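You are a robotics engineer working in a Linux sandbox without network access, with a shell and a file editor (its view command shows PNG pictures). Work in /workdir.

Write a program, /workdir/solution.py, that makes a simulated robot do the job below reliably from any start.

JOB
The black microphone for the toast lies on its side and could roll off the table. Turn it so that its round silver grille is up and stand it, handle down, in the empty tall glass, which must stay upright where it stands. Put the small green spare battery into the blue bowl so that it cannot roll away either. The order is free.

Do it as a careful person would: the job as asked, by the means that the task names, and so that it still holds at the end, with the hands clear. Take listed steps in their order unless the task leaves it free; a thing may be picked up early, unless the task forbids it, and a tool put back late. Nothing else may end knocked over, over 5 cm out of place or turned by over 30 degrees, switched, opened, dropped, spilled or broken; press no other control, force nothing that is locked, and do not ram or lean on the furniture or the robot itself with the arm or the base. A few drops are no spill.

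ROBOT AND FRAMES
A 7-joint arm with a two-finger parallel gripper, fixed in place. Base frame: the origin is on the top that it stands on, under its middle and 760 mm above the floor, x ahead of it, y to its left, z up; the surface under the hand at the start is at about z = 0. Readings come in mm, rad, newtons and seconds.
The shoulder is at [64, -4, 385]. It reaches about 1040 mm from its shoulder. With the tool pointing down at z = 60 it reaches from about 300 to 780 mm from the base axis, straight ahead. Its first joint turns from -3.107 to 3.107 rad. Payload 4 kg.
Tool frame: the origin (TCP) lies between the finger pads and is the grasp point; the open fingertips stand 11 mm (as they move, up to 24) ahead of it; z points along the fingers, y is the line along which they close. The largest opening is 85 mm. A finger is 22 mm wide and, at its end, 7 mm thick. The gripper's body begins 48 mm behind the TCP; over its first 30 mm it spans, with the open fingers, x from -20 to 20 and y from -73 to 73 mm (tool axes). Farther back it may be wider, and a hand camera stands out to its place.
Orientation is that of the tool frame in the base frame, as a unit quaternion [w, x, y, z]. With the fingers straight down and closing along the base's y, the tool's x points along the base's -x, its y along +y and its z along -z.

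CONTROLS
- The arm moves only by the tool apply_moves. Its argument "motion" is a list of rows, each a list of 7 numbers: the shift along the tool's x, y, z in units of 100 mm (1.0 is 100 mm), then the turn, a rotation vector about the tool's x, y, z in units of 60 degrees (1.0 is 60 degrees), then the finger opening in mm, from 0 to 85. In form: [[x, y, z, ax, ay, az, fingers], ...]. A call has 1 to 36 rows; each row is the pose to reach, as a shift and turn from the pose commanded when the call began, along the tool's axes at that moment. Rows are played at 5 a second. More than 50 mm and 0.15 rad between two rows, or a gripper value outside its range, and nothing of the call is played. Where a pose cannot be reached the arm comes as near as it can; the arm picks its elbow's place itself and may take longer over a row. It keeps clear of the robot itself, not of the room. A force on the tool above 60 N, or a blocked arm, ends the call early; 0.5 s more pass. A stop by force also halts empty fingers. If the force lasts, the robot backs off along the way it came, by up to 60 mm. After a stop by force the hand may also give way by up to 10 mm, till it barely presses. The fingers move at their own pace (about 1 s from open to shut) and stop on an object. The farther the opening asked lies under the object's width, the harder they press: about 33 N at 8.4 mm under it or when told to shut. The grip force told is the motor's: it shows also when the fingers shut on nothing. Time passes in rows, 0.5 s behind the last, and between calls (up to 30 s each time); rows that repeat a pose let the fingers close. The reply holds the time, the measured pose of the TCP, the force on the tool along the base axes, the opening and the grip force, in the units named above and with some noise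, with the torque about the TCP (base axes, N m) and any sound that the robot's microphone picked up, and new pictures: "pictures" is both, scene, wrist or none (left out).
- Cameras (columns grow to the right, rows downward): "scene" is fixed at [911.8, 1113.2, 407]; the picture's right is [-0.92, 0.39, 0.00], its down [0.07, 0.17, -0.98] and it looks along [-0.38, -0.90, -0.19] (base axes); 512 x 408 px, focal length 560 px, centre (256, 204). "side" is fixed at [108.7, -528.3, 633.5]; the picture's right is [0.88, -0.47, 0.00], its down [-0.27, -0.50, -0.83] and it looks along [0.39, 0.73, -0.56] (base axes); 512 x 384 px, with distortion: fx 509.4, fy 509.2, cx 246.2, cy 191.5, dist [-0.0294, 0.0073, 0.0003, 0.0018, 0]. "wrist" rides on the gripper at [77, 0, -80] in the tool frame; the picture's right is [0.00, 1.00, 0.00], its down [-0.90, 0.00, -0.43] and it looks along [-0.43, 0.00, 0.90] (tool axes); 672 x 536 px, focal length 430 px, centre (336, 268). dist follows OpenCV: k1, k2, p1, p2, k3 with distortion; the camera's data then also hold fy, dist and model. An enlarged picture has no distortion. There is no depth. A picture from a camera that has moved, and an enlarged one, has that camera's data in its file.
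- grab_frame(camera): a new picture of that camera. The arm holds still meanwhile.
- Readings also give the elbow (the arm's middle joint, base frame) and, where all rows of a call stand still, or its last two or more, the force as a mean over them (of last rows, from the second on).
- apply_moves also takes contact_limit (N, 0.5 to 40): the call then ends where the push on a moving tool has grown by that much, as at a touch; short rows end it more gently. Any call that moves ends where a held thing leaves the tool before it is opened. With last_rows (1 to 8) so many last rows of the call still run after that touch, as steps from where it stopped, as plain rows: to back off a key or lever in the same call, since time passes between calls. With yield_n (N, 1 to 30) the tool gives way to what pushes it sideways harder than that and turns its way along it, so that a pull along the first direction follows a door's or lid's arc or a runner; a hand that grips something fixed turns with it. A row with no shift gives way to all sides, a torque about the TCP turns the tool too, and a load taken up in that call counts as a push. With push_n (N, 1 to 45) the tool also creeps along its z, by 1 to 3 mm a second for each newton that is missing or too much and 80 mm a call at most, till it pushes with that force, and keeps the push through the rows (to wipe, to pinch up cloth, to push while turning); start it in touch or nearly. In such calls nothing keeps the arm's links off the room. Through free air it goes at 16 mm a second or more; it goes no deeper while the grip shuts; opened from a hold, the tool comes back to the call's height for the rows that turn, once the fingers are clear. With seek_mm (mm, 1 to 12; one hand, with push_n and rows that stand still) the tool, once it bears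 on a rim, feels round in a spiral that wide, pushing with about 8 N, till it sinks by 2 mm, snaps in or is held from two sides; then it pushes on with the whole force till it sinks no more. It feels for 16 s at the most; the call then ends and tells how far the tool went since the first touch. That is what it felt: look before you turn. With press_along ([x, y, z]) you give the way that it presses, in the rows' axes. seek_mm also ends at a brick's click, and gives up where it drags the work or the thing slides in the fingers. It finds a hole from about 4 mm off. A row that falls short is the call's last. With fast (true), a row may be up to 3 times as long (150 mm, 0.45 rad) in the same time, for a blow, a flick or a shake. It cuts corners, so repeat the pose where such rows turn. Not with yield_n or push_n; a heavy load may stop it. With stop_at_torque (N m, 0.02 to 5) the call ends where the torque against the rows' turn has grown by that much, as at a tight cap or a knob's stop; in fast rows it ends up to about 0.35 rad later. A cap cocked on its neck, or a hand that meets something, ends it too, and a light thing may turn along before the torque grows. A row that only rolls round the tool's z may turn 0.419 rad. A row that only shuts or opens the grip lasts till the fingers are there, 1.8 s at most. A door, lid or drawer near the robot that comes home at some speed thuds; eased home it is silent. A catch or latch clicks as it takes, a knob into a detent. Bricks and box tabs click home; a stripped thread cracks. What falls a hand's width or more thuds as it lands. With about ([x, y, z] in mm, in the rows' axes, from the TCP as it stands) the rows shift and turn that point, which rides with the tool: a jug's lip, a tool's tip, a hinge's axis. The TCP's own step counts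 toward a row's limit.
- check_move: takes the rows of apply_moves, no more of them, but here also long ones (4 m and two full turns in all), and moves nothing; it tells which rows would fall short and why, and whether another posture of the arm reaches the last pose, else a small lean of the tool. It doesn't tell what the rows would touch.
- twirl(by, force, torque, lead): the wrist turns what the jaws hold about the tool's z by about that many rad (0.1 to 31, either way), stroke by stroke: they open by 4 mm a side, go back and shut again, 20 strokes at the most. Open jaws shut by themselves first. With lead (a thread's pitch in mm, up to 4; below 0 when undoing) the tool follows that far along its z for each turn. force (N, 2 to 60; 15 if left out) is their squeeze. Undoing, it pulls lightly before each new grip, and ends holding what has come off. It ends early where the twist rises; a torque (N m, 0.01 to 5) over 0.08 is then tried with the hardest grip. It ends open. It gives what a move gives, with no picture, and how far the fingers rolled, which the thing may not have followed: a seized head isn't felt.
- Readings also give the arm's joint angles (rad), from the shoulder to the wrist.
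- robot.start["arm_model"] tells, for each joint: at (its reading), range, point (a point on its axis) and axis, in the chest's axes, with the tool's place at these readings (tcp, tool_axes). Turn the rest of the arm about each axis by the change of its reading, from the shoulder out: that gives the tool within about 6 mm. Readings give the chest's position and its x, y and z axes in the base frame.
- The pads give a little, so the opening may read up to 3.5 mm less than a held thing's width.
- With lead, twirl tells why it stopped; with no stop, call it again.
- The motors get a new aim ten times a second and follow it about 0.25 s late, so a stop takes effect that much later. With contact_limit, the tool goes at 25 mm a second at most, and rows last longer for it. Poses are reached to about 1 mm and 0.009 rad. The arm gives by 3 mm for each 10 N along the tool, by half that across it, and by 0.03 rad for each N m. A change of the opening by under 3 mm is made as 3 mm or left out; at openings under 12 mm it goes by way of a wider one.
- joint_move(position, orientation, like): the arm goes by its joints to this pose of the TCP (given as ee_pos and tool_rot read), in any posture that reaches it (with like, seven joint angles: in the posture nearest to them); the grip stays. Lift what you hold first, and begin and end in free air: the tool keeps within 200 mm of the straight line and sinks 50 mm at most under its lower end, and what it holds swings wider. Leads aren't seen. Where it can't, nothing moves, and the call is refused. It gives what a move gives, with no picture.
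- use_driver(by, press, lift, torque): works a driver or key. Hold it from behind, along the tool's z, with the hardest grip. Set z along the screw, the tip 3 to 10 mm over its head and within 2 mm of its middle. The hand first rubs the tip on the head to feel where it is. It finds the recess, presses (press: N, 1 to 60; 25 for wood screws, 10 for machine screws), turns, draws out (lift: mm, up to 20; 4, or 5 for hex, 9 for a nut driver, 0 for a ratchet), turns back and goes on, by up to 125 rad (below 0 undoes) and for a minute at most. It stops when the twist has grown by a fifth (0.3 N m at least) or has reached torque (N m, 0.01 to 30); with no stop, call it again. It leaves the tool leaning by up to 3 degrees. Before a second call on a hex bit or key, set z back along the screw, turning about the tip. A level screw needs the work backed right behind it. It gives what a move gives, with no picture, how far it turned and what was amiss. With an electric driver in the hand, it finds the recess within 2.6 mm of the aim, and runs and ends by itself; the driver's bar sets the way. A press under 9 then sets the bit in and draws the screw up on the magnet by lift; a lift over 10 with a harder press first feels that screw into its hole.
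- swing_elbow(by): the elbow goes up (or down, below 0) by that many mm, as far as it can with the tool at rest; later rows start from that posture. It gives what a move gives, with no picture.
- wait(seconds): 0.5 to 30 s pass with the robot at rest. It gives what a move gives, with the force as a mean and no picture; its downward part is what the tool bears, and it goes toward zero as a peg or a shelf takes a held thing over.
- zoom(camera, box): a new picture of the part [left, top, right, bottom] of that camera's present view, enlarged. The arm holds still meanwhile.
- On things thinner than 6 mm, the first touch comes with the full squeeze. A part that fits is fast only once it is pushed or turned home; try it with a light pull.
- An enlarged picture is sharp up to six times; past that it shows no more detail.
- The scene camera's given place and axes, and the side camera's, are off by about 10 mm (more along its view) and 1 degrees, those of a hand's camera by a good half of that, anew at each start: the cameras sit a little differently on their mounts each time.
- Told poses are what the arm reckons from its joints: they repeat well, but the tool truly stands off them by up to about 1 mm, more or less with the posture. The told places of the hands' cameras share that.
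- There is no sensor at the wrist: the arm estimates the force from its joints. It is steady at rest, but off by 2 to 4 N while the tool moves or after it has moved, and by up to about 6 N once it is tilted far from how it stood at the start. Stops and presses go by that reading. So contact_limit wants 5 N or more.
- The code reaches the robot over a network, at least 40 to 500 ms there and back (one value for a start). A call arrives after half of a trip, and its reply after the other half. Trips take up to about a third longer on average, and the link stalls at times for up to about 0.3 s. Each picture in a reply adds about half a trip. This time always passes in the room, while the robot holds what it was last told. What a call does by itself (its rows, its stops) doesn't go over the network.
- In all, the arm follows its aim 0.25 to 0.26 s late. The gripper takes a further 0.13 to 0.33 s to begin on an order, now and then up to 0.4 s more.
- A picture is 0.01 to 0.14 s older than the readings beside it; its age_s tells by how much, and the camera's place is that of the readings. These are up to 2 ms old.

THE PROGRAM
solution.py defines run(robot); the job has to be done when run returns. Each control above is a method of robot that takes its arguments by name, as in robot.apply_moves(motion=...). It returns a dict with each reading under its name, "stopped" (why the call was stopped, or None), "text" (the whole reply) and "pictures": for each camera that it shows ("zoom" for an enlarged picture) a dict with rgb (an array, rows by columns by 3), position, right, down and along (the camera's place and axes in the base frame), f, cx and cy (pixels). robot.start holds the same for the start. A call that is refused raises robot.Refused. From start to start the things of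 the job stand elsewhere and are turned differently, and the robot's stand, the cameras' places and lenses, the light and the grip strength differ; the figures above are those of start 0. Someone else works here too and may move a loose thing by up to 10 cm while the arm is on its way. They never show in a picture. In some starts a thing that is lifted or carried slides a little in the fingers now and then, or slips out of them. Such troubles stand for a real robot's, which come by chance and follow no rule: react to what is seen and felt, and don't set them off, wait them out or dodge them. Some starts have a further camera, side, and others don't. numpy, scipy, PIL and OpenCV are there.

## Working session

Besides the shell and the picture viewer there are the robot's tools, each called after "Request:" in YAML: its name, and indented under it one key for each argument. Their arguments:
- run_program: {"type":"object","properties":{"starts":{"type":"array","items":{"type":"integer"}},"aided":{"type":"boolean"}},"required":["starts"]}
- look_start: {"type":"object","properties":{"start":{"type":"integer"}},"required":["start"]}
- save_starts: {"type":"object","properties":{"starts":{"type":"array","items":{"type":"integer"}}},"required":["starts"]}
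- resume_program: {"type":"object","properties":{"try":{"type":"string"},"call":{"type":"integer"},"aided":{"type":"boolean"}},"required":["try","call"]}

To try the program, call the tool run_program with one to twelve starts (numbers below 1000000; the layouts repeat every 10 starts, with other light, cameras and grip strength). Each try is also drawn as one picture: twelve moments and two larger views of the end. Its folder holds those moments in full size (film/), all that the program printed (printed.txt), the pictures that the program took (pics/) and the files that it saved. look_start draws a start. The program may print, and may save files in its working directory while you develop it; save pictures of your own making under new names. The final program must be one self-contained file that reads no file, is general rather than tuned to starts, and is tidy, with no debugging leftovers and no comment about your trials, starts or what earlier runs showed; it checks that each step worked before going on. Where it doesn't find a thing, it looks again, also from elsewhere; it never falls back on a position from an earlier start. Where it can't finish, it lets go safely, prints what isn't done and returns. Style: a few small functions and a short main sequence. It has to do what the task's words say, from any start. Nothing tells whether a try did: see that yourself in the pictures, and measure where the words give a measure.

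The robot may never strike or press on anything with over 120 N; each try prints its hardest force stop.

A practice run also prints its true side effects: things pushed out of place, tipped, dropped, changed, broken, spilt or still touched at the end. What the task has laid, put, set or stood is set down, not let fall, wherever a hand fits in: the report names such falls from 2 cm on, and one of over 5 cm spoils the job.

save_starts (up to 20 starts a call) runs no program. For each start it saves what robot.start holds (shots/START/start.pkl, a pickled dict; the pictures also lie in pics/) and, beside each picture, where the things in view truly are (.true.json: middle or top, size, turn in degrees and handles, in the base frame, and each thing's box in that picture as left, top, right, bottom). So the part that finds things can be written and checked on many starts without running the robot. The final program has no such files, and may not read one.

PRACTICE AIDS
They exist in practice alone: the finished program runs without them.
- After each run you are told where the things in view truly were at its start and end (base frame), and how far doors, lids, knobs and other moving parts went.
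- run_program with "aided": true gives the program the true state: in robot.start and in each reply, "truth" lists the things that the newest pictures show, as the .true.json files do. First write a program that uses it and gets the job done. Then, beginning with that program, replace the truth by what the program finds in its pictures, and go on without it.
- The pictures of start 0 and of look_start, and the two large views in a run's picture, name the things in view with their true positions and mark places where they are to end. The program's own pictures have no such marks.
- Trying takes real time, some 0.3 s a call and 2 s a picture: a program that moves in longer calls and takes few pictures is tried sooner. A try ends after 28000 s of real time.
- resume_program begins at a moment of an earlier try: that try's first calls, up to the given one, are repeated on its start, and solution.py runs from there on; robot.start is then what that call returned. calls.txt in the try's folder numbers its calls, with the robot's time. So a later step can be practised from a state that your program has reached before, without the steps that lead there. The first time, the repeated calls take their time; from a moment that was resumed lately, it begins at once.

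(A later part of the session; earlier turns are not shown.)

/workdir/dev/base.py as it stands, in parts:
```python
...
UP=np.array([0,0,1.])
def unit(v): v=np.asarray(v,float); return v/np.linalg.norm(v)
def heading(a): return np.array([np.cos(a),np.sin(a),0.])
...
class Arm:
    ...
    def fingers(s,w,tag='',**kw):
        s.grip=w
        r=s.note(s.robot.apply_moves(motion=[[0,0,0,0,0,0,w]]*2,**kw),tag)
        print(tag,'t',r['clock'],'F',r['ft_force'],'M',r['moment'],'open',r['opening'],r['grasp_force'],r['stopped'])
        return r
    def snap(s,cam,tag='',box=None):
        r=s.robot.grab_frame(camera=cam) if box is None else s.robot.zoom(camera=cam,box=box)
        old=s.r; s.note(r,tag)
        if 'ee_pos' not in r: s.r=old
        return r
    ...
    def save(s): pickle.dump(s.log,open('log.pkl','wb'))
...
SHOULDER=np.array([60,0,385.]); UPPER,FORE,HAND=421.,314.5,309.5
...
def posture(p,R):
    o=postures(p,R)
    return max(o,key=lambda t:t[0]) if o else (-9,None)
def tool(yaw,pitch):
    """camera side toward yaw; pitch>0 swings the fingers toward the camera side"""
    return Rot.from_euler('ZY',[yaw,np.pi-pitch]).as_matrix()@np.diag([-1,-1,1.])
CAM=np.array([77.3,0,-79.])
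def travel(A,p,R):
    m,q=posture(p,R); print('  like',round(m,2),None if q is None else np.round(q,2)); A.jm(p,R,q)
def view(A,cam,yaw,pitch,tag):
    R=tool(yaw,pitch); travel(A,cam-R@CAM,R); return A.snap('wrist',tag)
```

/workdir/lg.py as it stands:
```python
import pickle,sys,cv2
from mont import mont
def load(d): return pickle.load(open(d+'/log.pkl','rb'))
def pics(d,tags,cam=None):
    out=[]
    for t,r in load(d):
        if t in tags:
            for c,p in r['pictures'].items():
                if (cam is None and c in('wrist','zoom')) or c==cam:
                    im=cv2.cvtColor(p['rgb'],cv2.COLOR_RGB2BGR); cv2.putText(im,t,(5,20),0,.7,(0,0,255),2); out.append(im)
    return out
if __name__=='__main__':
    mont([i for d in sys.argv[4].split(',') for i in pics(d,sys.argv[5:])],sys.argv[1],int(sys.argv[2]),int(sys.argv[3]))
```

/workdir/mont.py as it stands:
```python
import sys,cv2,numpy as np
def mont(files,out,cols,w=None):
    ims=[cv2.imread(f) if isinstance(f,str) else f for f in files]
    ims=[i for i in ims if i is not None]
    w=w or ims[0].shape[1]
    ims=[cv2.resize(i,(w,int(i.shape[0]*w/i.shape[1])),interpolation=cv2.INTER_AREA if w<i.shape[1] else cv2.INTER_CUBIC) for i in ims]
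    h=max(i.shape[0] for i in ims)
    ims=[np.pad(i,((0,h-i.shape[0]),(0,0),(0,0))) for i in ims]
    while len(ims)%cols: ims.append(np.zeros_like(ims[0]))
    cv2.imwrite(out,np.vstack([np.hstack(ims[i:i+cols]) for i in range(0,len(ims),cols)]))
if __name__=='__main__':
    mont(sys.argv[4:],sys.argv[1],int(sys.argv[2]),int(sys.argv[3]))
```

```bash
cd /workdir; cat >> dev/base.py <<'E'
import builtins
_f=open('dbg.txt','w') if __name__!='__main__' else None
def print(*a):
    builtins.print(*a,file=_f,flush=True)
def azim(p): return np.arctan2(p[1],p[0]-60)
def look(A,target,dist,yaws,tag,off=0):
    c=[]
    for y in yaws:
        for pit in(15,0,-10):
            R=tool(azim(target)+y,np.radians(pit))
            d=R@unit([-.26,off,.97])
            p=target-d*dist-R@CAM
            c.append((min(posture(p,R)[0],.35)+pit/400,p,R))
    m,p,R=max(c,key=lambda t:t[0]); travel(A,p,R); return A.snap('wrist',tag)
E
cat > dev/e4.py <<'E'
def run(robot):
    A=Arm(robot)
    try: go(A,robot)
    finally: A.save()
DOWN=np.radians(25.5)
FLIP=np.diag([-1,-1,1.])
def go(A,robot):
    T=A.T; last={}
    def rel(n):
        t=T[n]; print('OBJ',n,t['centre'],t['yaw'],t['tilt'],'in tool',np.round(A.R.T@(np.array(t['centre'])-A.p),1))
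    def watch():
        for n in('microphone','aa battery','small bowl','tall glass'):
            if n in T:
                c=np.array(T[n]['centre'])
                if n in last and np.linalg.norm(c-last[n])>2: print('OBJ MOVED',A.r['clock'],n,last[n],c,'tcp',A.p)
                last[n]=c
    watch()
    for k,az in enumerate((-76,-38,0,38,76)):
        az=np.radians(az)
        view(A,SHOULDER*[1,1,0]+heading(az)*440+UP*560,az,DOWN,'survey'); watch()
    for y,d,o in((-1.4,190,.3),(0,300,0),(1.4,190,-.3)):
        g=np.array(T['glass']['top']); look(A,g*[1,1,0]+UP*135,d,[y,y*.7],'glass',o); watch()
    b=np.array(T['aa battery']['centre']); yb=np.radians(T['aa battery']['yaw'])
    cands=[tool(y,0) for y in(yb,yb+np.pi)]
    R=max(cands,key=lambda R:posture(b+UP*20,R)[0]+(-1 if np.linalg.norm((b+R[:,0]*77-g)[:2])<70 else 0))
    if np.linalg.norm((b-g)[:2])<90: R=R@Rot.from_euler('y',-.25).as_matrix()
    travel(A,b-R[:,2]*200,R); A.snap('wrist','bat'); watch()
    b=np.array(T['aa battery']['centre'])
    A.grip=36
    A.go(b-R[:,2]*70,R,'batnear',pictures='wrist'); watch()
    b=np.array(T['aa battery']['centre'])
    A.go(b-R[:,2]*20,R,'batat',step=10,contact_limit=8); watch()
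    A.fingers(0,'batshut'); rel('aa battery')
    A.go(A.p-R[:,2]*200,R,'batlift',pictures='wrist'); rel('aa battery')
    bw=np.array(T['small bowl']['centre']); R=tool(azim(bw),0)
    travel(A,bw*[1,1,0]+UP*200-R[:,0]*30,R); A.snap('wrist','overbowl'); rel('aa battery')
    bw=np.array(T['small bowl']['centre'])
    A.go(bw*[1,1,0]+UP*50,R,'inbowl'); rel('aa battery')
    A.go(bw*[1,1,0]+UP*25,R,'touch',step=3,contact_limit=6); rel('aa battery')
    A.fingers(30,'batopen'); 
    A.go(bw*[1,1,0]+UP*200,R,'batdone',pictures='wrist'); rel('aa battery'); last.pop('aa battery'); watch()
    A.fingers(70)
    phi=np.radians(28)
    def plan():
        mic=np.array(T['microphone']['centre']); ya=np.radians(T['microphone']['yaw']-90)
        a=heading(ya); Rg=tool(ya,-phi)@FLIP; pg=mic+a*(146-109); pg[2]=23
        return pg-Rg[:,2]*8,Rg
    tcp,Rg=plan()
    travel(A,tcp+UP*170,Rg); A.snap('wrist','micpre'); watch(); tcp,Rg=plan()
    A.go(tcp+UP*60,Rg,'micnear',pictures='wrist'); watch(); tcp,Rg=plan()
    A.go(tcp,Rg,'micat',step=10,contact_limit=10); watch()
    A.fingers(0,'micshut',pictures='wrist'); rel('microphone')
    A.go(A.p+UP*20,Rg,'lift',step=5); rel('microphone')
    A.go(A.p+UP*270,Rg,'lift2',pictures='wrist'); rel('microphone')
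    g=np.array(T['glass']['top'])
    def axis():
        t=T['microphone']; c=A.R.T@(np.array(t['centre'])-A.p)
        return c
    pe=np.radians(28+90-T['microphone']['tilt'])
    def upright(y,pe): return tool(y,np.pi/2-pe)@FLIP
    y=max((azim(g)+np.radians(r) for r in range(45,151,15)),key=lambda y:min(posture(g+UP*h,upright(y,pe))[0] for h in(150,320)))
    side=heading(y+np.pi/2)
    travel(A,g+UP*(124+148+30)+side*90,upright(y,pe+.4)); A.snap('wrist','standoff'); rel('microphone'); last.pop('microphone'); watch()
    A.go(A.p,upright(y,pe),'upright'); rel('microphone')
    t=T['microphone']; s=np.sign(heading(np.radians(t['yaw']-90))@heading(y))
    Rp=upright(y,pe-s*np.radians(t['tilt'])); c=axis()
    g=np.array(T['glass']['top'])
    def at(h): return g+UP*(109+h)-Rp@c
    A.go(at(124+15),Rp,'atrim'); A.snap('wrist','atrim'); rel('microphone')
    c=axis(); A.go(at(124+10),Rp)
    r=A.go(at(70),Rp,'in',step=15,contact_limit=6); A.snap('wrist','in'); rel('microphone')
    if r['stopped']: return
    A.go(at(10),Rp,'in',step=15,contact_limit=6)
    r=A.go(at(-8),Rp,'down',step=2,contact_limit=6); rel('microphone')
    A.fingers(85,'open'); rel('microphone')
    A.go(A.p-heading(y)*110+UP*70,Rp,'back',step=15); A.snap('wrist','back'); rel('microphone')
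E
cat dev/base.py dev/e4.py > solution.py
```

```text
(no output)
```

Request:
run_program:
  starts: [0,5,11]
  aided: true

```text
start 0: the program ran to its end; ended at 119 s after 49 calls; force stops 0; side effects: none; picture: runs/005_start0/film.png
truly, at the start (base frame, mm): microphone middle [451.0, 209.0, 21.0], turned 180.0 degrees; glass top [341.0, 37.0, 11.0], turned -157.0 degrees; aa battery middle [547.0, -169.0, 7.0], turned 82.0 degrees; small bowl middle [670.0, 20.0, 31.0], turned -90.0 degrees; fork middle [351.0, 419.0, 6.0], turned -88.0 degrees; sausage slice middle [165.0, 347.0, 13.0], turned -90.0 degrees; soup plate middle [148.0, 371.0, 24.0], turned -1.0 degrees; glass charger plate middle [150.0, 370.0, 10.0], turned 96.0 degrees; boiled egg half middle [129.0, 373.0, 17.0], turned -98.0 degrees; tall glass middle [341.0, 37.0, 68.0], turned -157.0 degrees; soup spoon middle [653.0, 420.0, 7.0], turned -90.0 degrees
truly, at the end (base frame, mm): microphone middle [341.0, 36.0, 120.0], turned -163.0 degrees; glass top [341.0, 37.0, 11.0], turned -157.0 degrees; aa battery middle [669.0, 29.0, 11.0], turned 2.0 degrees; small bowl middle [670.0, 20.0, 31.0], turned -90.0 degrees; tall glass middle [341.0, 37.0, 68.0], turned -157.0 degrees; fork middle [650.0, -253.0, 6.0], turned 93.0 degrees

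start 5: the program ran to its end; ended at 99 s after 44 calls; force stops 0; side effects: microphone is still touched; picture: runs/005_start5/film.png
truly, at the start (base frame, mm): microphone middle [451.0, 159.0, 21.0], turned 180.0 degrees; glass top [480.0, -303.0, 11.0], turned -105.0 degrees; aa battery middle [449.0, -99.0, 7.0], turned -97.0 degrees; small bowl middle [670.0, -30.0, 31.0], turned -90.0 degrees; tall glass middle [480.0, -303.0, 68.0], turned -105.0 degrees; fork middle [650.0, -303.0, 6.0], turned 93.0 degrees
truly, at the end (base frame, mm): microphone middle [480.0, -303.0, 242.0], turned 123.0 degrees; glass top [480.0, -303.0, 11.0], turned -105.0 degrees; aa battery middle [669.0, -43.0, 11.0], turned -3.0 degrees; small bowl middle [670.0, -30.0, 31.0], turned -90.0 degrees; tall glass middle [480.0, -303.0, 68.0], turned -105.0 degrees; fork middle [650.0, -303.0, 6.0], turned 93.0 degrees

start 11: the program ran to its end; ended at 100 s after 49 calls; force stops 0; side effects: none; picture: runs/005_start11/film.png
truly, at the start (base frame, mm): microphone middle [451.0, 159.0, 21.0], turned 180.0 degrees; glass top [515.0, -263.0, 11.0], turned 82.0 degrees; aa battery middle [514.0, -189.0, 7.0], turned 72.0 degrees; small bowl middle [670.0, -30.0, 31.0], turned -90.0 degrees; fork middle [351.0, 369.0, 6.0], turned -88.0 degrees; soup spoon middle [653.0, 370.0, 7.0], turned -90.0 degrees; sausage slice middle [165.0, 297.0, 13.0], turned -90.0 degrees
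truly, at the end (base frame, mm): microphone middle [514.0, -262.0, 120.0], turned 129.0 degrees; glass top [515.0, -263.0, 11.0], turned 82.0 degrees; aa battery middle [670.0, -21.0, 11.0], turned -3.0 degrees; small bowl middle [670.0, -30.0, 31.0], turned -90.0 degrees; tall glass middle [515.0, -263.0, 68.0], turned 82.0 degrees; fork middle [650.0, -303.0, 6.0], turned 93.0 degrees
```

```bash
cd /workdir; grep -h -A1 "^OBJ MOVED" runs/005*/dbg.txt; tail -22 runs/005_start5/dbg.txt | cut -c1-200;  python3 lg.py v/b.png 5 400 runs/005_start0,runs/005_start5,runs/005_start11 micpre standoff atrim in back
```

```text
OBJ aa battery [669.0, -43.0, 11.0] -3.0 110 in tool [ -0.6  12.8 189.8]
 t 69.8 F [-0.7, -0.7, -0.7] M [0.15, -0.06, -0.14] open 70.0 0.0 None
  like 0.5 [ 0.72  0.77 -0.    1.56  0.39  1.18 -2.51]
jm 77.8 [-0.3 -0.5 -0.3] [0.719, 0.766, 0.002, 1.555, 0.386, 1.185, -2.503] None
micnear t 79.3 err [0.7 0.2 0. ] 0.007 F [-1.7, 0.4, 0.3] M [0.03, -0.21, -0.08] open 70.0 0.0 q [0.737, 0.965, 0.024, 1.587, 0.424, 0.967, -2.595] None
micat t 82.3 err [-0.1  0.   0.4] 0.005 F [-2.1, 0.1, 0.7] M [-0.02, -0.19, -0.01] open 70.0 0.1 q [0.75, 1.086, 0.049, 1.562, 0.421, 0.873, -2.628] None
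micshut t 84.1 F [-2.4, 0.5, 0.6] M [-0.09, -0.15, -0.07] open 35.6 32.2 None
OBJ microphone [451.0, 159.0, 21.0] -180.0 87 in tool [31.7 -0.1 27.5]
lift t 85.8 err [ 0.2 -0.3  0.1] 0.008 F [-1.7, -0.2, -3.3] M [0.01, -0.23, -0.11] open 35.6 32.5 q [0.733, 1.049, 0.023, 1.56, 0.433, 0.922, -2.623] None
OBJ microphone [451.0, 159.0, 42.0] -180.0 87 in tool [31.7  0.  26.7]
lift2 t 88.1 err [-0.6 -1.1  0.3] 0.004 F [-1.5, 0.5, -2.3] M [-0.05, -0.27, -0.1] open 35.6 32.4 q [0.719, 0.6, 0.002, 1.424, 0.36, 1.461, -2.391] None
OBJ microphone [450.0, 158.0, 311.0] -180.0 87 in tool [31.2  0.5 27.6]
  like 0.5 [-0.94  0.34 -0.    2.   -0.86  0.86 -1.18]
jm 93.4 [-0.6 -0.7 -0.6] [-0.925, 0.34, 0.021, 1.997, -0.862, 0.871, -1.178] None
OBJ microphone [441.0, -222.0, 267.0] 123.0 18 in tool [27.9  0.2 35.9]
upright t 95.2 err [0.5 1.  0.5] 0.005 F [-2.4, -0.9, -2.4] M [-0.06, -0.22, -0.24] open 35.2 31.9 q [-1.222, 0.527, -0.068, 2.129, -1.271, 1.079, -0.555] None
OBJ microphone [458.0, -214.0, 270.0] 123.0 5 in tool [28.5 -0.1 36. ]
atrim t 96.7 err [ 0.  -0.7 -0.5] 0.006 F [-1.9, -0.4, -1.7] M [-0.16, -0.11, -0.23] open 35.2 31.4 q [-1.265, 0.726, -0.044, 1.836, -1.22, 1.215, -0.625] None
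OBJ microphone [480.0, -303.0, 259.0] 123.0 10 in tool [27.8  0.5 36.2]
 t 97.6 err [-0.2  0.4  0.3] 0.003 F [-2.2, -0.5, -0.9] M [-0.13, -0.08, -0.3] open 35.2 31.9 q [-1.271, 0.74, -0.047, 1.841, -1.227, 1.213, -0.604] None
in t 99.1 err [ 0.1  0.5 52.2] 0.003 F [-2.2, -1.0, -1.5] M [0.02, -0.18, -0.19] open 35.2 31.2 q [-1.269, 0.764, -0.045, 1.845, -1.236, 1.203, -0.576] stopped in row 2: the force on the tool changed 
OBJ microphone [480.0, -303.0, 242.0] 123.0 10 in tool [28.1  0.1 36. ]
```

View /workdir/v/b.png

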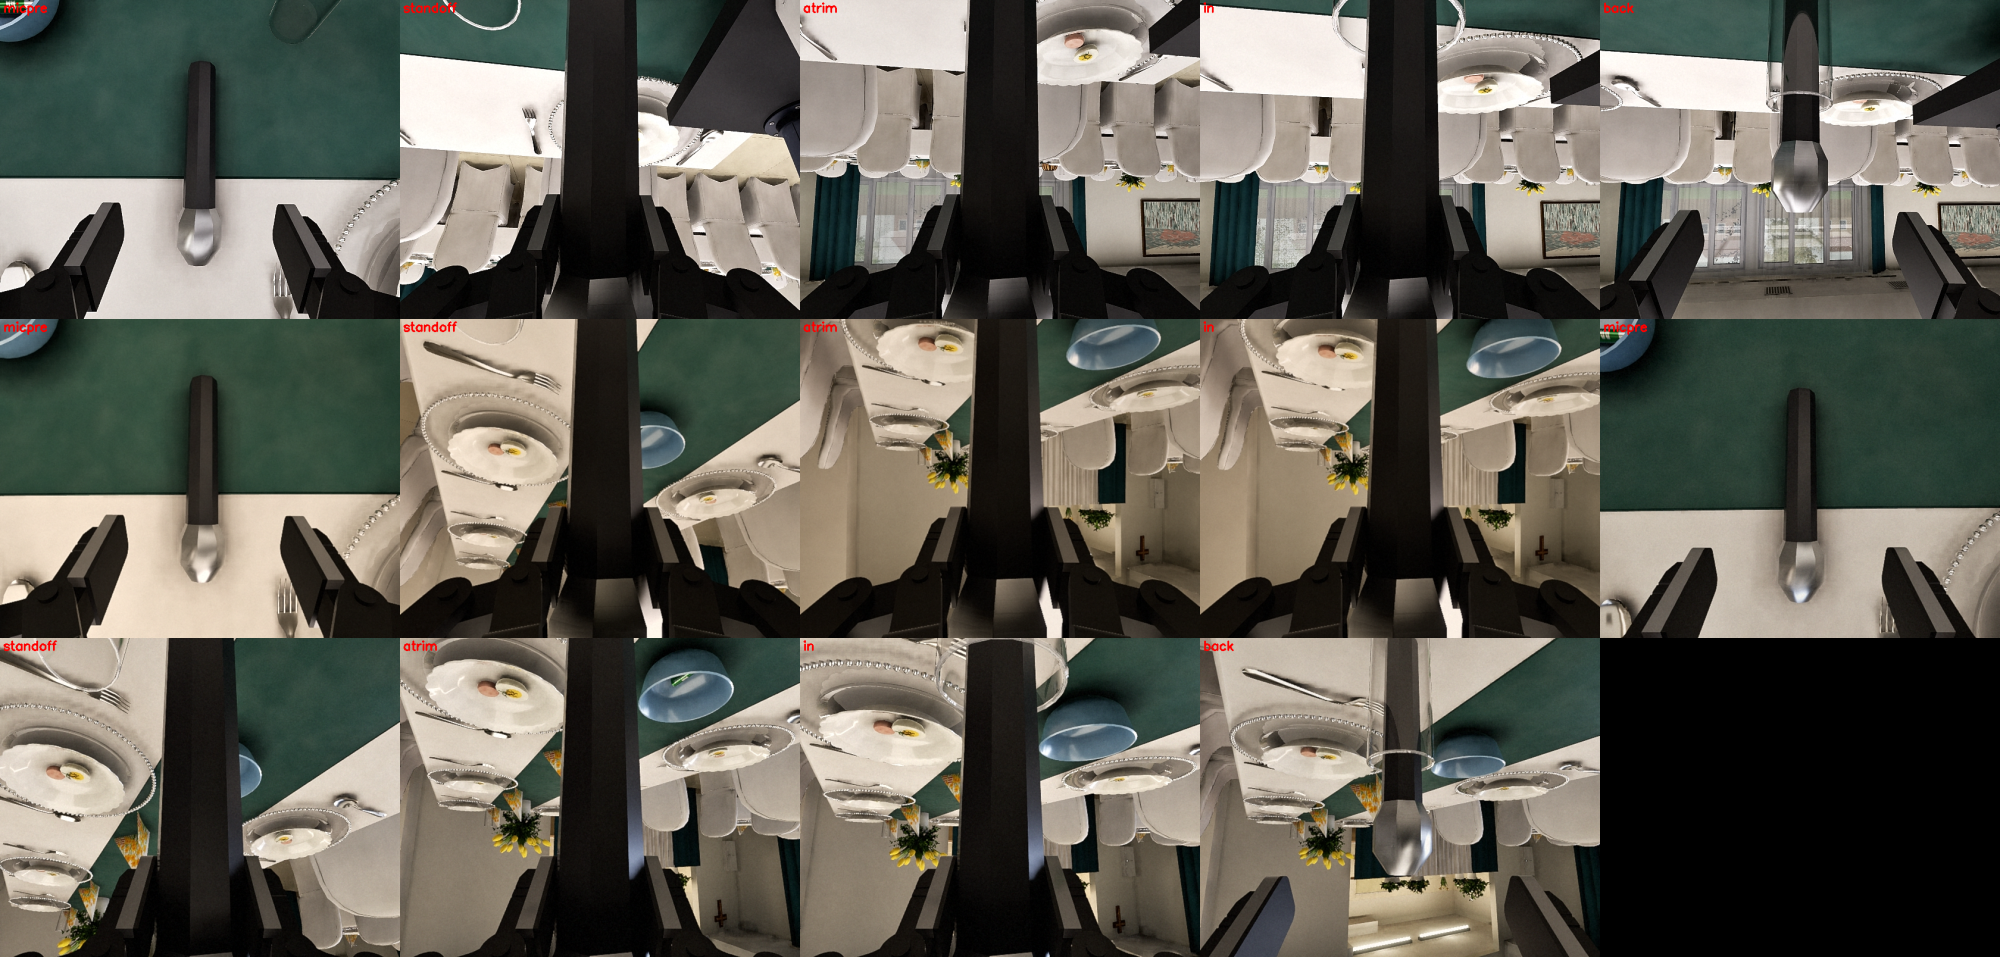

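```bash
cd /workdir; python3 - <<'E'
s=open('dev/e4.py').read()
s=s.replace("""    travel(A,g+UP*(124+148+30)+side*90,upright(y,pe+.4));""","""    Rs=upright(y,pe+.55); ps=g+UP*124-Rs@(CAM+unit([-.12,.0,1])*215)+side*85
    travel(A,ps,Rs);""")
s=s.replace("""    A.go(A.p,upright(y,pe),'upright'); rel('microphone')
    t=T['microphone']; s=np.sign(heading(np.radians(t['yaw']-90))@heading(y))
    Rp=upright(y,pe-s*np.radians(t['tilt'])); c=axis()
""","""    Rp=upright(y,pe+.55-np.radians(T['microphone']['tilt'])); c=axis()
""")
open('dev/e4.py','w').write(s)
E
cat dev/base.py dev/e4.py > solution.py
```

```text
(no output)
```

Request:
run_program:
  starts: [1,2,3,4,6,7,8,9,12,13,14,15]
  aided: true

```text
start 1: the program ran to its end; ended at 123 s after 48 calls; force stops 0; side effects: none; picture: runs/006_start1/film.png
truly, at the start (base frame, mm): microphone middle [451.0, 159.0, 21.0], turned 180.0 degrees; glass top [515.0, -263.0, 11.0], turned 82.0 degrees; aa battery middle [514.0, -189.0, 7.0], turned 72.0 degrees; small bowl middle [670.0, -30.0, 31.0], turned -90.0 degrees; tall glass middle [515.0, -263.0, 68.0], turned 82.0 degrees; fork middle [650.0, -303.0, 6.0], turned 93.0 degrees
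truly, at the end (base frame, mm): microphone middle [515.0, -263.0, 120.0], turned 129.0 degrees; glass top [515.0, -263.0, 11.0], turned 82.0 degrees; aa battery middle [669.0, -30.0, 11.0], turned -3.0 degrees; small bowl middle [670.0, -30.0, 31.0], turned -90.0 degrees; tall glass middle [515.0, -263.0, 68.0], turned 82.0 degrees; fork middle [650.0, -303.0, 6.0], turned 93.0 degrees

start 2: the program ran to its end; ended at 126 s after 48 calls; force stops 0; side effects: none; picture: runs/006_start2/film.png
truly, at the start (base frame, mm): microphone middle [171.0, 396.0, 21.0], turned -135.0 degrees; glass top [321.0, 174.0, 11.0], turned 18.0 degrees; aa battery middle [225.0, 182.0, 7.0], turned -106.0 degrees; small bowl middle [459.0, 417.0, 31.0], turned -45.0 degrees; soup spoon middle [164.0, 688.0, 7.0], turned -45.0 degrees; fork middle [-48.0, 473.0, 6.0], turned -43.0 degrees; tall glass middle [321.0, 174.0, 68.0], turned 18.0 degrees; boiled egg half middle [353.0, 776.0, 17.0], turned 41.0 degrees; soup plate middle [338.0, 791.0, 24.0], turned -44.0 degrees; glass charger plate middle [339.0, 792.0, 10.0], turned 87.0 degrees
truly, at the end (base frame, mm): microphone middle [322.0, 174.0, 120.0], turned -137.0 degrees; glass top [321.0, 174.0, 11.0], turned 18.0 degrees; aa battery middle [452.0, 420.0, 11.0], turned 46.0 degrees; small bowl middle [459.0, 417.0, 31.0], turned -45.0 degrees; tall glass middle [321.0, 174.0, 68.0], turned 18.0 degrees; fork middle [639.0, 210.0, 6.0], turned 138.0 degrees

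start 3: the program ran to its end; ended at 102 s after 48 calls; force stops 0; side effects: none; picture: runs/006_start3/film.png
truly, at the start (base frame, mm): microphone middle [401.0, 159.0, 21.0], turned 180.0 degrees; glass top [398.0, -287.0, 11.0], turned 105.0 degrees; aa battery middle [513.0, 195.0, 7.0], turned 35.0 degrees; small bowl middle [620.0, -30.0, 31.0], turned -90.0 degrees; tall glass middle [398.0, -287.0, 68.0], turned 105.0 degrees; fork middle [600.0, -303.0, 6.0], turned 93.0 degrees; boiled egg half middle [780.0, -252.0, 17.0], turned -111.0 degrees
truly, at the end (base frame, mm): microphone middle [398.0, -287.0, 120.0], turned 133.0 degrees; glass top [398.0, -287.0, 11.0], turned 105.0 degrees; aa battery middle [621.0, -21.0, 11.0], turned -3.0 degrees; small bowl middle [620.0, -30.0, 31.0], turned -90.0 degrees; tall glass middle [398.0, -287.0, 68.0], turned 105.0 degrees; fork middle [600.0, -303.0, 6.0], turned 93.0 degrees

start 4: the program ran to its end; ended at 107 s after 48 calls; force stops 0; side effects: none; picture: runs/006_start4/film.png
truly, at the start (base frame, mm): microphone middle [451.0, 159.0, 21.0], turned 180.0 degrees; glass top [567.0, -352.0, 11.0], turned 101.0 degrees; aa battery middle [424.0, -275.0, 7.0], turned -108.0 degrees; small bowl middle [670.0, -30.0, 31.0], turned -90.0 degrees; tall glass middle [567.0, -352.0, 68.0], turned 101.0 degrees; fork middle [650.0, -303.0, 6.0], turned 93.0 degrees; boiled egg half middle [830.0, -253.0, 17.0], turned -111.0 degrees; soup plate middle [850.0, -263.0, 24.0], turned 98.0 degrees; glass charger plate middle [850.0, -260.0, 10.0], turned -141.0 degrees
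truly, at the end (base frame, mm): microphone middle [569.0, -352.0, 120.0], turned 109.0 degrees; glass top [567.0, -352.0, 11.0], turned 101.0 degrees; aa battery middle [670.0, -36.0, 11.0], turned 177.0 degrees; small bowl middle [670.0, -30.0, 31.0], turned -90.0 degrees; tall glass middle [567.0, -352.0, 68.0], turned 101.0 degrees; fork middle [650.0, -303.0, 6.0], turned 93.0 degrees

start 6: the program ran to its end; ended at 109 s after 48 calls; force stops 0; side effects: none; picture: runs/006_start6/film.png
truly, at the start (base frame, mm): microphone middle [431.0, -207.0, 21.0], turned 135.0 degrees; glass top [131.0, -209.0, 11.0], turned -16.0 degrees; aa battery middle [159.0, -544.0, 7.0], turned 102.0 degrees; small bowl middle [453.0, -495.0, 31.0], turned -135.0 degrees; tall glass middle [131.0, -209.0, 68.0], turned -16.0 degrees
truly, at the end (base frame, mm): microphone middle [130.0, -209.0, 120.0], turned 133.0 degrees; glass top [131.0, -209.0, 11.0], turned -16.0 degrees; aa battery middle [459.0, -490.0, 11.0], turned 128.0 degrees; small bowl middle [453.0, -495.0, 31.0], turned -135.0 degrees; tall glass middle [131.0, -209.0, 68.0], turned -16.0 degrees

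start 7: the program ran to its end; ended at 110 s after 48 calls; force stops 0; side effects: none; picture: runs/006_start7/film.png
truly, at the start (base frame, mm): microphone middle [431.0, -206.0, 21.0], turned 135.0 degrees; glass top [65.0, -255.0, 11.0], turned 82.0 degrees; aa battery middle [288.0, -536.0, 7.0], turned 62.0 degrees; small bowl middle [453.0, -495.0, 31.0], turned -135.0 degrees; fork middle [509.0, 13.0, 6.0], turned -133.0 degrees; soup spoon middle [723.0, -199.0, 7.0], turned -135.0 degrees
truly, at the end (base frame, mm): microphone middle [64.0, -255.0, 120.0], turned 115.0 degrees; glass top [65.0, -255.0, 11.0], turned 82.0 degrees; aa battery middle [447.0, -498.0, 11.0], turned -51.0 degrees; small bowl middle [453.0, -495.0, 31.0], turned -135.0 degrees; tall glass middle [65.0, -255.0, 68.0], turned 82.0 degrees

start 8: the program ran to its end; ended at 122 s after 48 calls; force stops 0; side effects: none; picture: runs/006_start8/film.png
truly, at the start (base frame, mm): microphone middle [401.0, 159.0, 21.0], turned 180.0 degrees; glass top [274.0, -146.0, 11.0], turned 45.0 degrees; aa battery middle [466.0, -268.0, 7.0], turned 25.0 degrees; small bowl middle [620.0, -30.0, 31.0], turned -90.0 degrees; tall glass middle [274.0, -146.0, 68.0], turned 45.0 degrees; fork middle [600.0, -303.0, 6.0], turned 93.0 degrees
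truly, at the end (base frame, mm): microphone middle [273.0, -146.0, 120.0], turned 170.0 degrees; glass top [274.0, -146.0, 11.0], turned 45.0 degrees; aa battery middle [620.0, -25.0, 11.0], turned 177.0 degrees; small bowl middle [620.0, -30.0, 31.0], turned -90.0 degrees; tall glass middle [274.0, -146.0, 68.0], turned 45.0 degrees; fork middle [600.0, -303.0, 6.0], turned 93.0 degrees

start 9: the program ran to its end; ended at 124 s after 48 calls; force stops 0; side effects: none; picture: runs/006_start9/film.png
truly, at the start (base frame, mm): microphone middle [401.0, 209.0, 21.0], turned 180.0 degrees; glass top [471.0, -136.0, 11.0], turned 145.0 degrees; aa battery middle [461.0, 153.0, 7.0], turned -99.0 degrees; small bowl middle [620.0, 20.0, 31.0], turned -90.0 degrees; tall glass middle [471.0, -136.0, 68.0], turned 145.0 degrees; fork middle [600.0, -253.0, 6.0], turned 93.0 degrees
truly, at the end (base frame, mm): microphone middle [471.0, -135.0, 120.0], turned 156.0 degrees; glass top [471.0, -136.0, 11.0], turned 145.0 degrees; aa battery middle [620.0, 28.0, 11.0], turned 2.0 degrees; small bowl middle [620.0, 20.0, 31.0], turned -90.0 degrees; tall glass middle [471.0, -136.0, 68.0], turned 145.0 degrees; fork middle [600.0, -253.0, 6.0], turned 93.0 degrees; boiled egg half middle [780.0, -202.0, 17.0], turned -111.0 degrees; soup plate middle [800.0, -213.0, 24.0], turned 98.0 degrees

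start 12: the program ran to its end; ended at 120 s after 48 calls; force stops 0; side effects: none; picture: runs/006_start12/film.png
truly, at the start (base frame, mm): microphone middle [171.0, 396.0, 21.0], turned -135.0 degrees; glass top [321.0, 174.0, 11.0], turned 18.0 degrees; aa battery middle [225.0, 182.0, 7.0], turned -106.0 degrees; small bowl middle [459.0, 417.0, 31.0], turned -45.0 degrees; tall glass middle [321.0, 174.0, 68.0], turned 18.0 degrees
truly, at the end (base frame, mm): microphone middle [320.0, 175.0, 120.0], turned -137.0 degrees; glass top [321.0, 174.0, 11.0], turned 18.0 degrees; aa battery middle [463.0, 411.0, 11.0], turned 46.0 degrees; small bowl middle [459.0, 417.0, 31.0], turned -45.0 degrees; tall glass middle [321.0, 174.0, 68.0], turned 18.0 degrees; fork middle [639.0, 210.0, 6.0], turned 138.0 degrees

start 13: the program ran to its end; ended at 108 s after 48 calls; force stops 0; side effects: none; picture: runs/006_start13/film.png
truly, at the start (base frame, mm): microphone middle [401.0, 159.0, 21.0], turned 180.0 degrees; glass top [398.0, -287.0, 11.0], turned 105.0 degrees; aa battery middle [513.0, 195.0, 7.0], turned 35.0 degrees; small bowl middle [620.0, -30.0, 31.0], turned -90.0 degrees; fork middle [301.0, 369.0, 6.0], turned -88.0 degrees; soup spoon middle [603.0, 370.0, 7.0], turned -90.0 degrees
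truly, at the end (base frame, mm): microphone middle [398.0, -287.0, 120.0], turned 134.0 degrees; glass top [398.0, -287.0, 11.0], turned 105.0 degrees; aa battery middle [620.0, -36.0, 11.0], turned -3.0 degrees; small bowl middle [620.0, -30.0, 31.0], turned -90.0 degrees; tall glass middle [398.0, -287.0, 68.0], turned 105.0 degrees; fork middle [600.0, -303.0, 6.0], turned 93.0 degrees

start 14: the program ran to its end; ended at 103 s after 48 calls; force stops 0; side effects: none; picture: runs/006_start14/film.png
truly, at the start (base frame, mm): microphone middle [451.0, 159.0, 21.0], turned 180.0 degrees; glass top [567.0, -352.0, 11.0], turned 101.0 degrees; aa battery middle [424.0, -275.0, 7.0], turned -108.0 degrees; small bowl middle [670.0, -30.0, 31.0], turned -90.0 degrees; tall glass middle [567.0, -352.0, 68.0], turned 101.0 degrees; fork middle [650.0, -303.0, 6.0], turned 93.0 degrees; boiled egg half middle [830.0, -253.0, 17.0], turned -111.0 degrees
truly, at the end (base frame, mm): microphone middle [565.0, -354.0, 120.0], turned 109.0 degrees; glass top [567.0, -352.0, 11.0], turned 101.0 degrees; aa battery middle [669.0, -38.0, 11.0], turned 177.0 degrees; small bowl middle [670.0, -30.0, 31.0], turned -90.0 degrees; tall glass middle [567.0, -352.0, 68.0], turned 101.0 degrees; fork middle [650.0, -303.0, 6.0], turned 93.0 degrees

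start 15: the program ran to its end; ended at 110 s after 48 calls; force stops 0; side effects: none; picture: runs/006_start15/film.png
truly, at the start (base frame, mm): microphone middle [451.0, 159.0, 21.0], turned 180.0 degrees; glass top [480.0, -303.0, 11.0], turned -105.0 degrees; aa battery middle [449.0, -99.0, 7.0], turned -97.0 degrees; small bowl middle [670.0, -30.0, 31.0], turned -90.0 degrees; tall glass middle [480.0, -303.0, 68.0], turned -105.0 degrees; fork middle [650.0, -303.0, 6.0], turned 93.0 degrees
truly, at the end (base frame, mm): microphone middle [480.0, -303.0, 120.0], turned 123.0 degrees; glass top [480.0, -303.0, 11.0], turned -105.0 degrees; aa battery middle [671.0, -20.0, 11.0], turned -3.0 degrees; small bowl middle [670.0, -30.0, 31.0], turned -90.0 degrees; tall glass middle [480.0, -303.0, 68.0], turned -105.0 degrees; fork middle [650.0, -303.0, 6.0], turned 93.0 degrees
```

```bash
cd /workdir; grep  "^OBJ MOVED" runs/006*/dbg.txt; for d in runs/006*; do echo $d $(grep "^OBJ mic" $d/dbg.txt | sed 's/.*\] \(.*\) \(.*\) in tool/\2/' | tr -s ' ' | cut -c1-26| sed -n '1p;3p;4p;5p;7p;8p' | tr '\n' '|'); done; grep -h "^down" runs/006*/dbg.txt | cut -c1-70; grep -h "^touch" runs/006*/dbg.txt | cut -c1-70; grep -h "like" runs/006*/dbg.txt | awk '$2<0.25' ; python3 lg.py v/b.png 6 330 $(ls -d runs/006* | tr '\n' ',' | sed 's/,$//') standoff in
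```

```text
runs/006_start1 87 [31.7 0. 28.2]|87 [31.4 -0.1 27.4]|19 [21.4 -0.2 43.6]|0 [22.4 -0.6 43.2]|0 [22.1 0.5 43.7]|0 [22.1 -0.6 43.9]|
runs/006_start12 87 [31.1 -0.2 27. ]|87 [31.4 -0.2 27.2]|32 [31. -0.3 26.7]|0 [30.9 -0.3 26.2]|0 [31.2 0.1 26.2]|0 [30.4 0. 27.4]|
runs/006_start13 87 [30.7 0. 27.9]|87 [31.2 0.2 27.1]|29 [29.2 -0.5 29.2]|0 [30. -0.9 28.7]|0 [29.7 -0.7 28.8]|0 [29.7 -0.7 28.7]|
runs/006_start14 87 [32.8 -1. 28.1]|81 [28.4 -0.1 32.6]|32 [28.5 -0.5 32.6]|0 [28.4 0.2 32.5]|0 [28.8 -0.1 31.7]|0 [29.5 -1.2 30.2]|
runs/006_start15 87 [31.2 0.3 28. ]|87 [32. 0.3 27.8]|32 [31.4 0.8 28.2]|0 [31.1 0.2 27.3]|0 [31.5 0.7 27.6]|0 [31.4 0.3 27.4]|
runs/006_start2 87 [31.9 0. 27.5]|87 [31.9 0.1 27.3]|32 [31.6 1. 27.1]|0 [31.7 0.9 26.4]|0 [31.8 0.1 27.4]|0 [32.1 1.1 26.5]|
runs/006_start3 87 [31.9 0.4 27.8]|87 [32. -0.4 28.1]|31 [31.4 -0.4 27.9]|0 [31.3 -0.2 28.1]|0 [31.4 -0.1 28.2]|0 [31.3 -0.1 28.3]|
runs/006_start4 87 [31.3 0.3 27.9]|87 [31.1 -0. 27.4]|32 [30.9 -0.5 26.7]|1 [31.7 -0.1 27.4]|1 [31.5 -0.1 27.6]|0 [30.5 1.2 29.2]|
runs/006_start6 87 [31.7 0.5 27.7]|85 [29.8 -0.2 28.9]|27 [27.4 -0.7 33.5]|0 [28. -0.3 34.1]|0 [27.7 -0.2 33.5]|0 [27.7 -0.7 33.4]|
runs/006_start7 87 [31.3 -0.1 27.8]|87 [30.9 -0.2 27.6]|31 [30.9 -0.3 28.2]|0 [30.6 0. 27.9]|0 [31. -0.1 28. ]|0 [31.4 0.2 27.4]|
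runs/006_start8 87 [31.4 0.3 28. ]|84 [27.4 -0.1 31. ]|31 [27.7 0.2 31.3]|1 [27.4 -0. 31.5]|0 [27.9 -0.1 30.8]|0 [28. 0.8 30.7]|
runs/006_start9 87 [31.3 0.2 28. ]|87 [31.2 0.3 28. ]|32 [31.2 1.1 27.8]|1 [31.1 0.8 28. ]|1 [31.6 1. 28.2]|0 [30.3 1.6 29.8]|
down t 116.8 err [ 0.2 -0.3  8.2] 0.003 F [-0.9, 2.9, -1.8] M [-0.24, 
down t 115.1 err [0.  0.4 8.3] 0.005 F [0.9, 0.0, 1.0] M [-0.02, 0.24,
down t 103.2 err [-0.1 -0.3  7.8] 0.007 F [-1.6, -1.3, 1.9] M [-0.09, 
down t 99.0 err [0.6 0.4 7.8] 0.004 F [0.9, -2.8, -0.7] M [0.56, -0.49
down t 105.1 err [0.9 0.4 8.4] 0.006 F [2.0, 0.6, -1.4] M [0.19, -0.07
down t 121.5 err [ 0.6 -0.   8.6] 0.006 F [2.6, 1.6, -2.8] M [-0.14, 0
down t 98.0 err [-0.  -0.1  8.2] 0.002 F [0.7, -0.5, 0.9] M [0.11, 0.0
down t 102.7 err [ 0.5 -0.1  7.9] 0.005 F [-0.3, 0.1, 1.0] M [0.06, -0
down t 104.4 err [0.4 0.9 7.4] 0.003 F [0.2, 0.8, -2.7] M [-0.05, 0.03
down t 105.7 err [0.1 0.1 8.4] 0.001 F [-1.3, -1.1, 1.2] M [0.04, -0.4
down t 116.9 err [0.3 0.6 8. ] 0.005 F [1.1, -0.9, -2.2] M [0.03, -0.1
down t 118.5 err [ 0.3 -0.2  8.5] 0.005 F [0.0, 1.4, -1.1] M [0.02, -0
touch t 67.6 err [-0.3  0.1 12.4] 0.002 F [0.0, 0.6, 1.6] M [0.09, -0.
touch t 73.6 err [-0.5 -0.2  6. ] 0.003 F [0.1, 0.0, 1.8] M [0.11, 0.0
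touch t 60.4 err [-0.2  0.3  5.7] 0.007 F [-1.1, -0.8, 1.0] M [0.05, -
touch t 59.9 err [0.2 0.6 9.7] 0.002 F [1.0, -1.2, 1.3] M [0.35, 0.17,
touch t 64.8 err [0.5 0.6 6.2] 0.005 F [3.3, -0.5, 0.1] M [0.02, 0.36,
touch t 77.8 err [0.6 0.3 6.7] 0.002 F [0.7, 1.7, 0.9] M [-0.13, 0.04,
touch t 57.3 err [0.7 0.3 6.3] 0.005 F [-0.2, -1.0, 2.2] M [0.01, -0.0
touch t 61.0 err [ 0.3 -0.4  5.8] 0.002 F [-1.6, 0.1, 1.2] M [0.04, -0
touch t 61.3 err [-0.2 -0.3  8.8] 0.004 F [0.7, 1.7, 2.1] M [-0.38, 0.
touch t 63.6 err [0.1 0.4 5.2] 0.002 F [-1.1, -1.9, 0.6] M [0.38, -0.1
touch t 73.6 err [ 0.2 -0.1  5.9] 0.002 F [1.2, 1.2, 2.0] M [-0.32, 0.
touch t 74.3 err [ 0.4 -0.3  7. ] 0.006 F [1.3, -1.1, -0.1] M [0.06, 0
  like 0.11 [ 0.83  0.24 -0.    2.42  0.    0.49 -2.68]
  like 0.11 [ 0.83  0.24 -0.    2.42  0.    0.49 -2.68]
  like 0.24 [-0.73  0.3  -0.    2.29  0.4   0.68 -2.24]
  like 0.24 [-1.76  0.3  -0.    2.29 -0.4   0.68  2.24]
  like 0.16 [-1.99  0.1  -0.    2.37 -0.27  1.07 -0.39]
  like 0.23 [-1.23  0.14 -0.    2.3  -0.3   1.06 -0.48]
```

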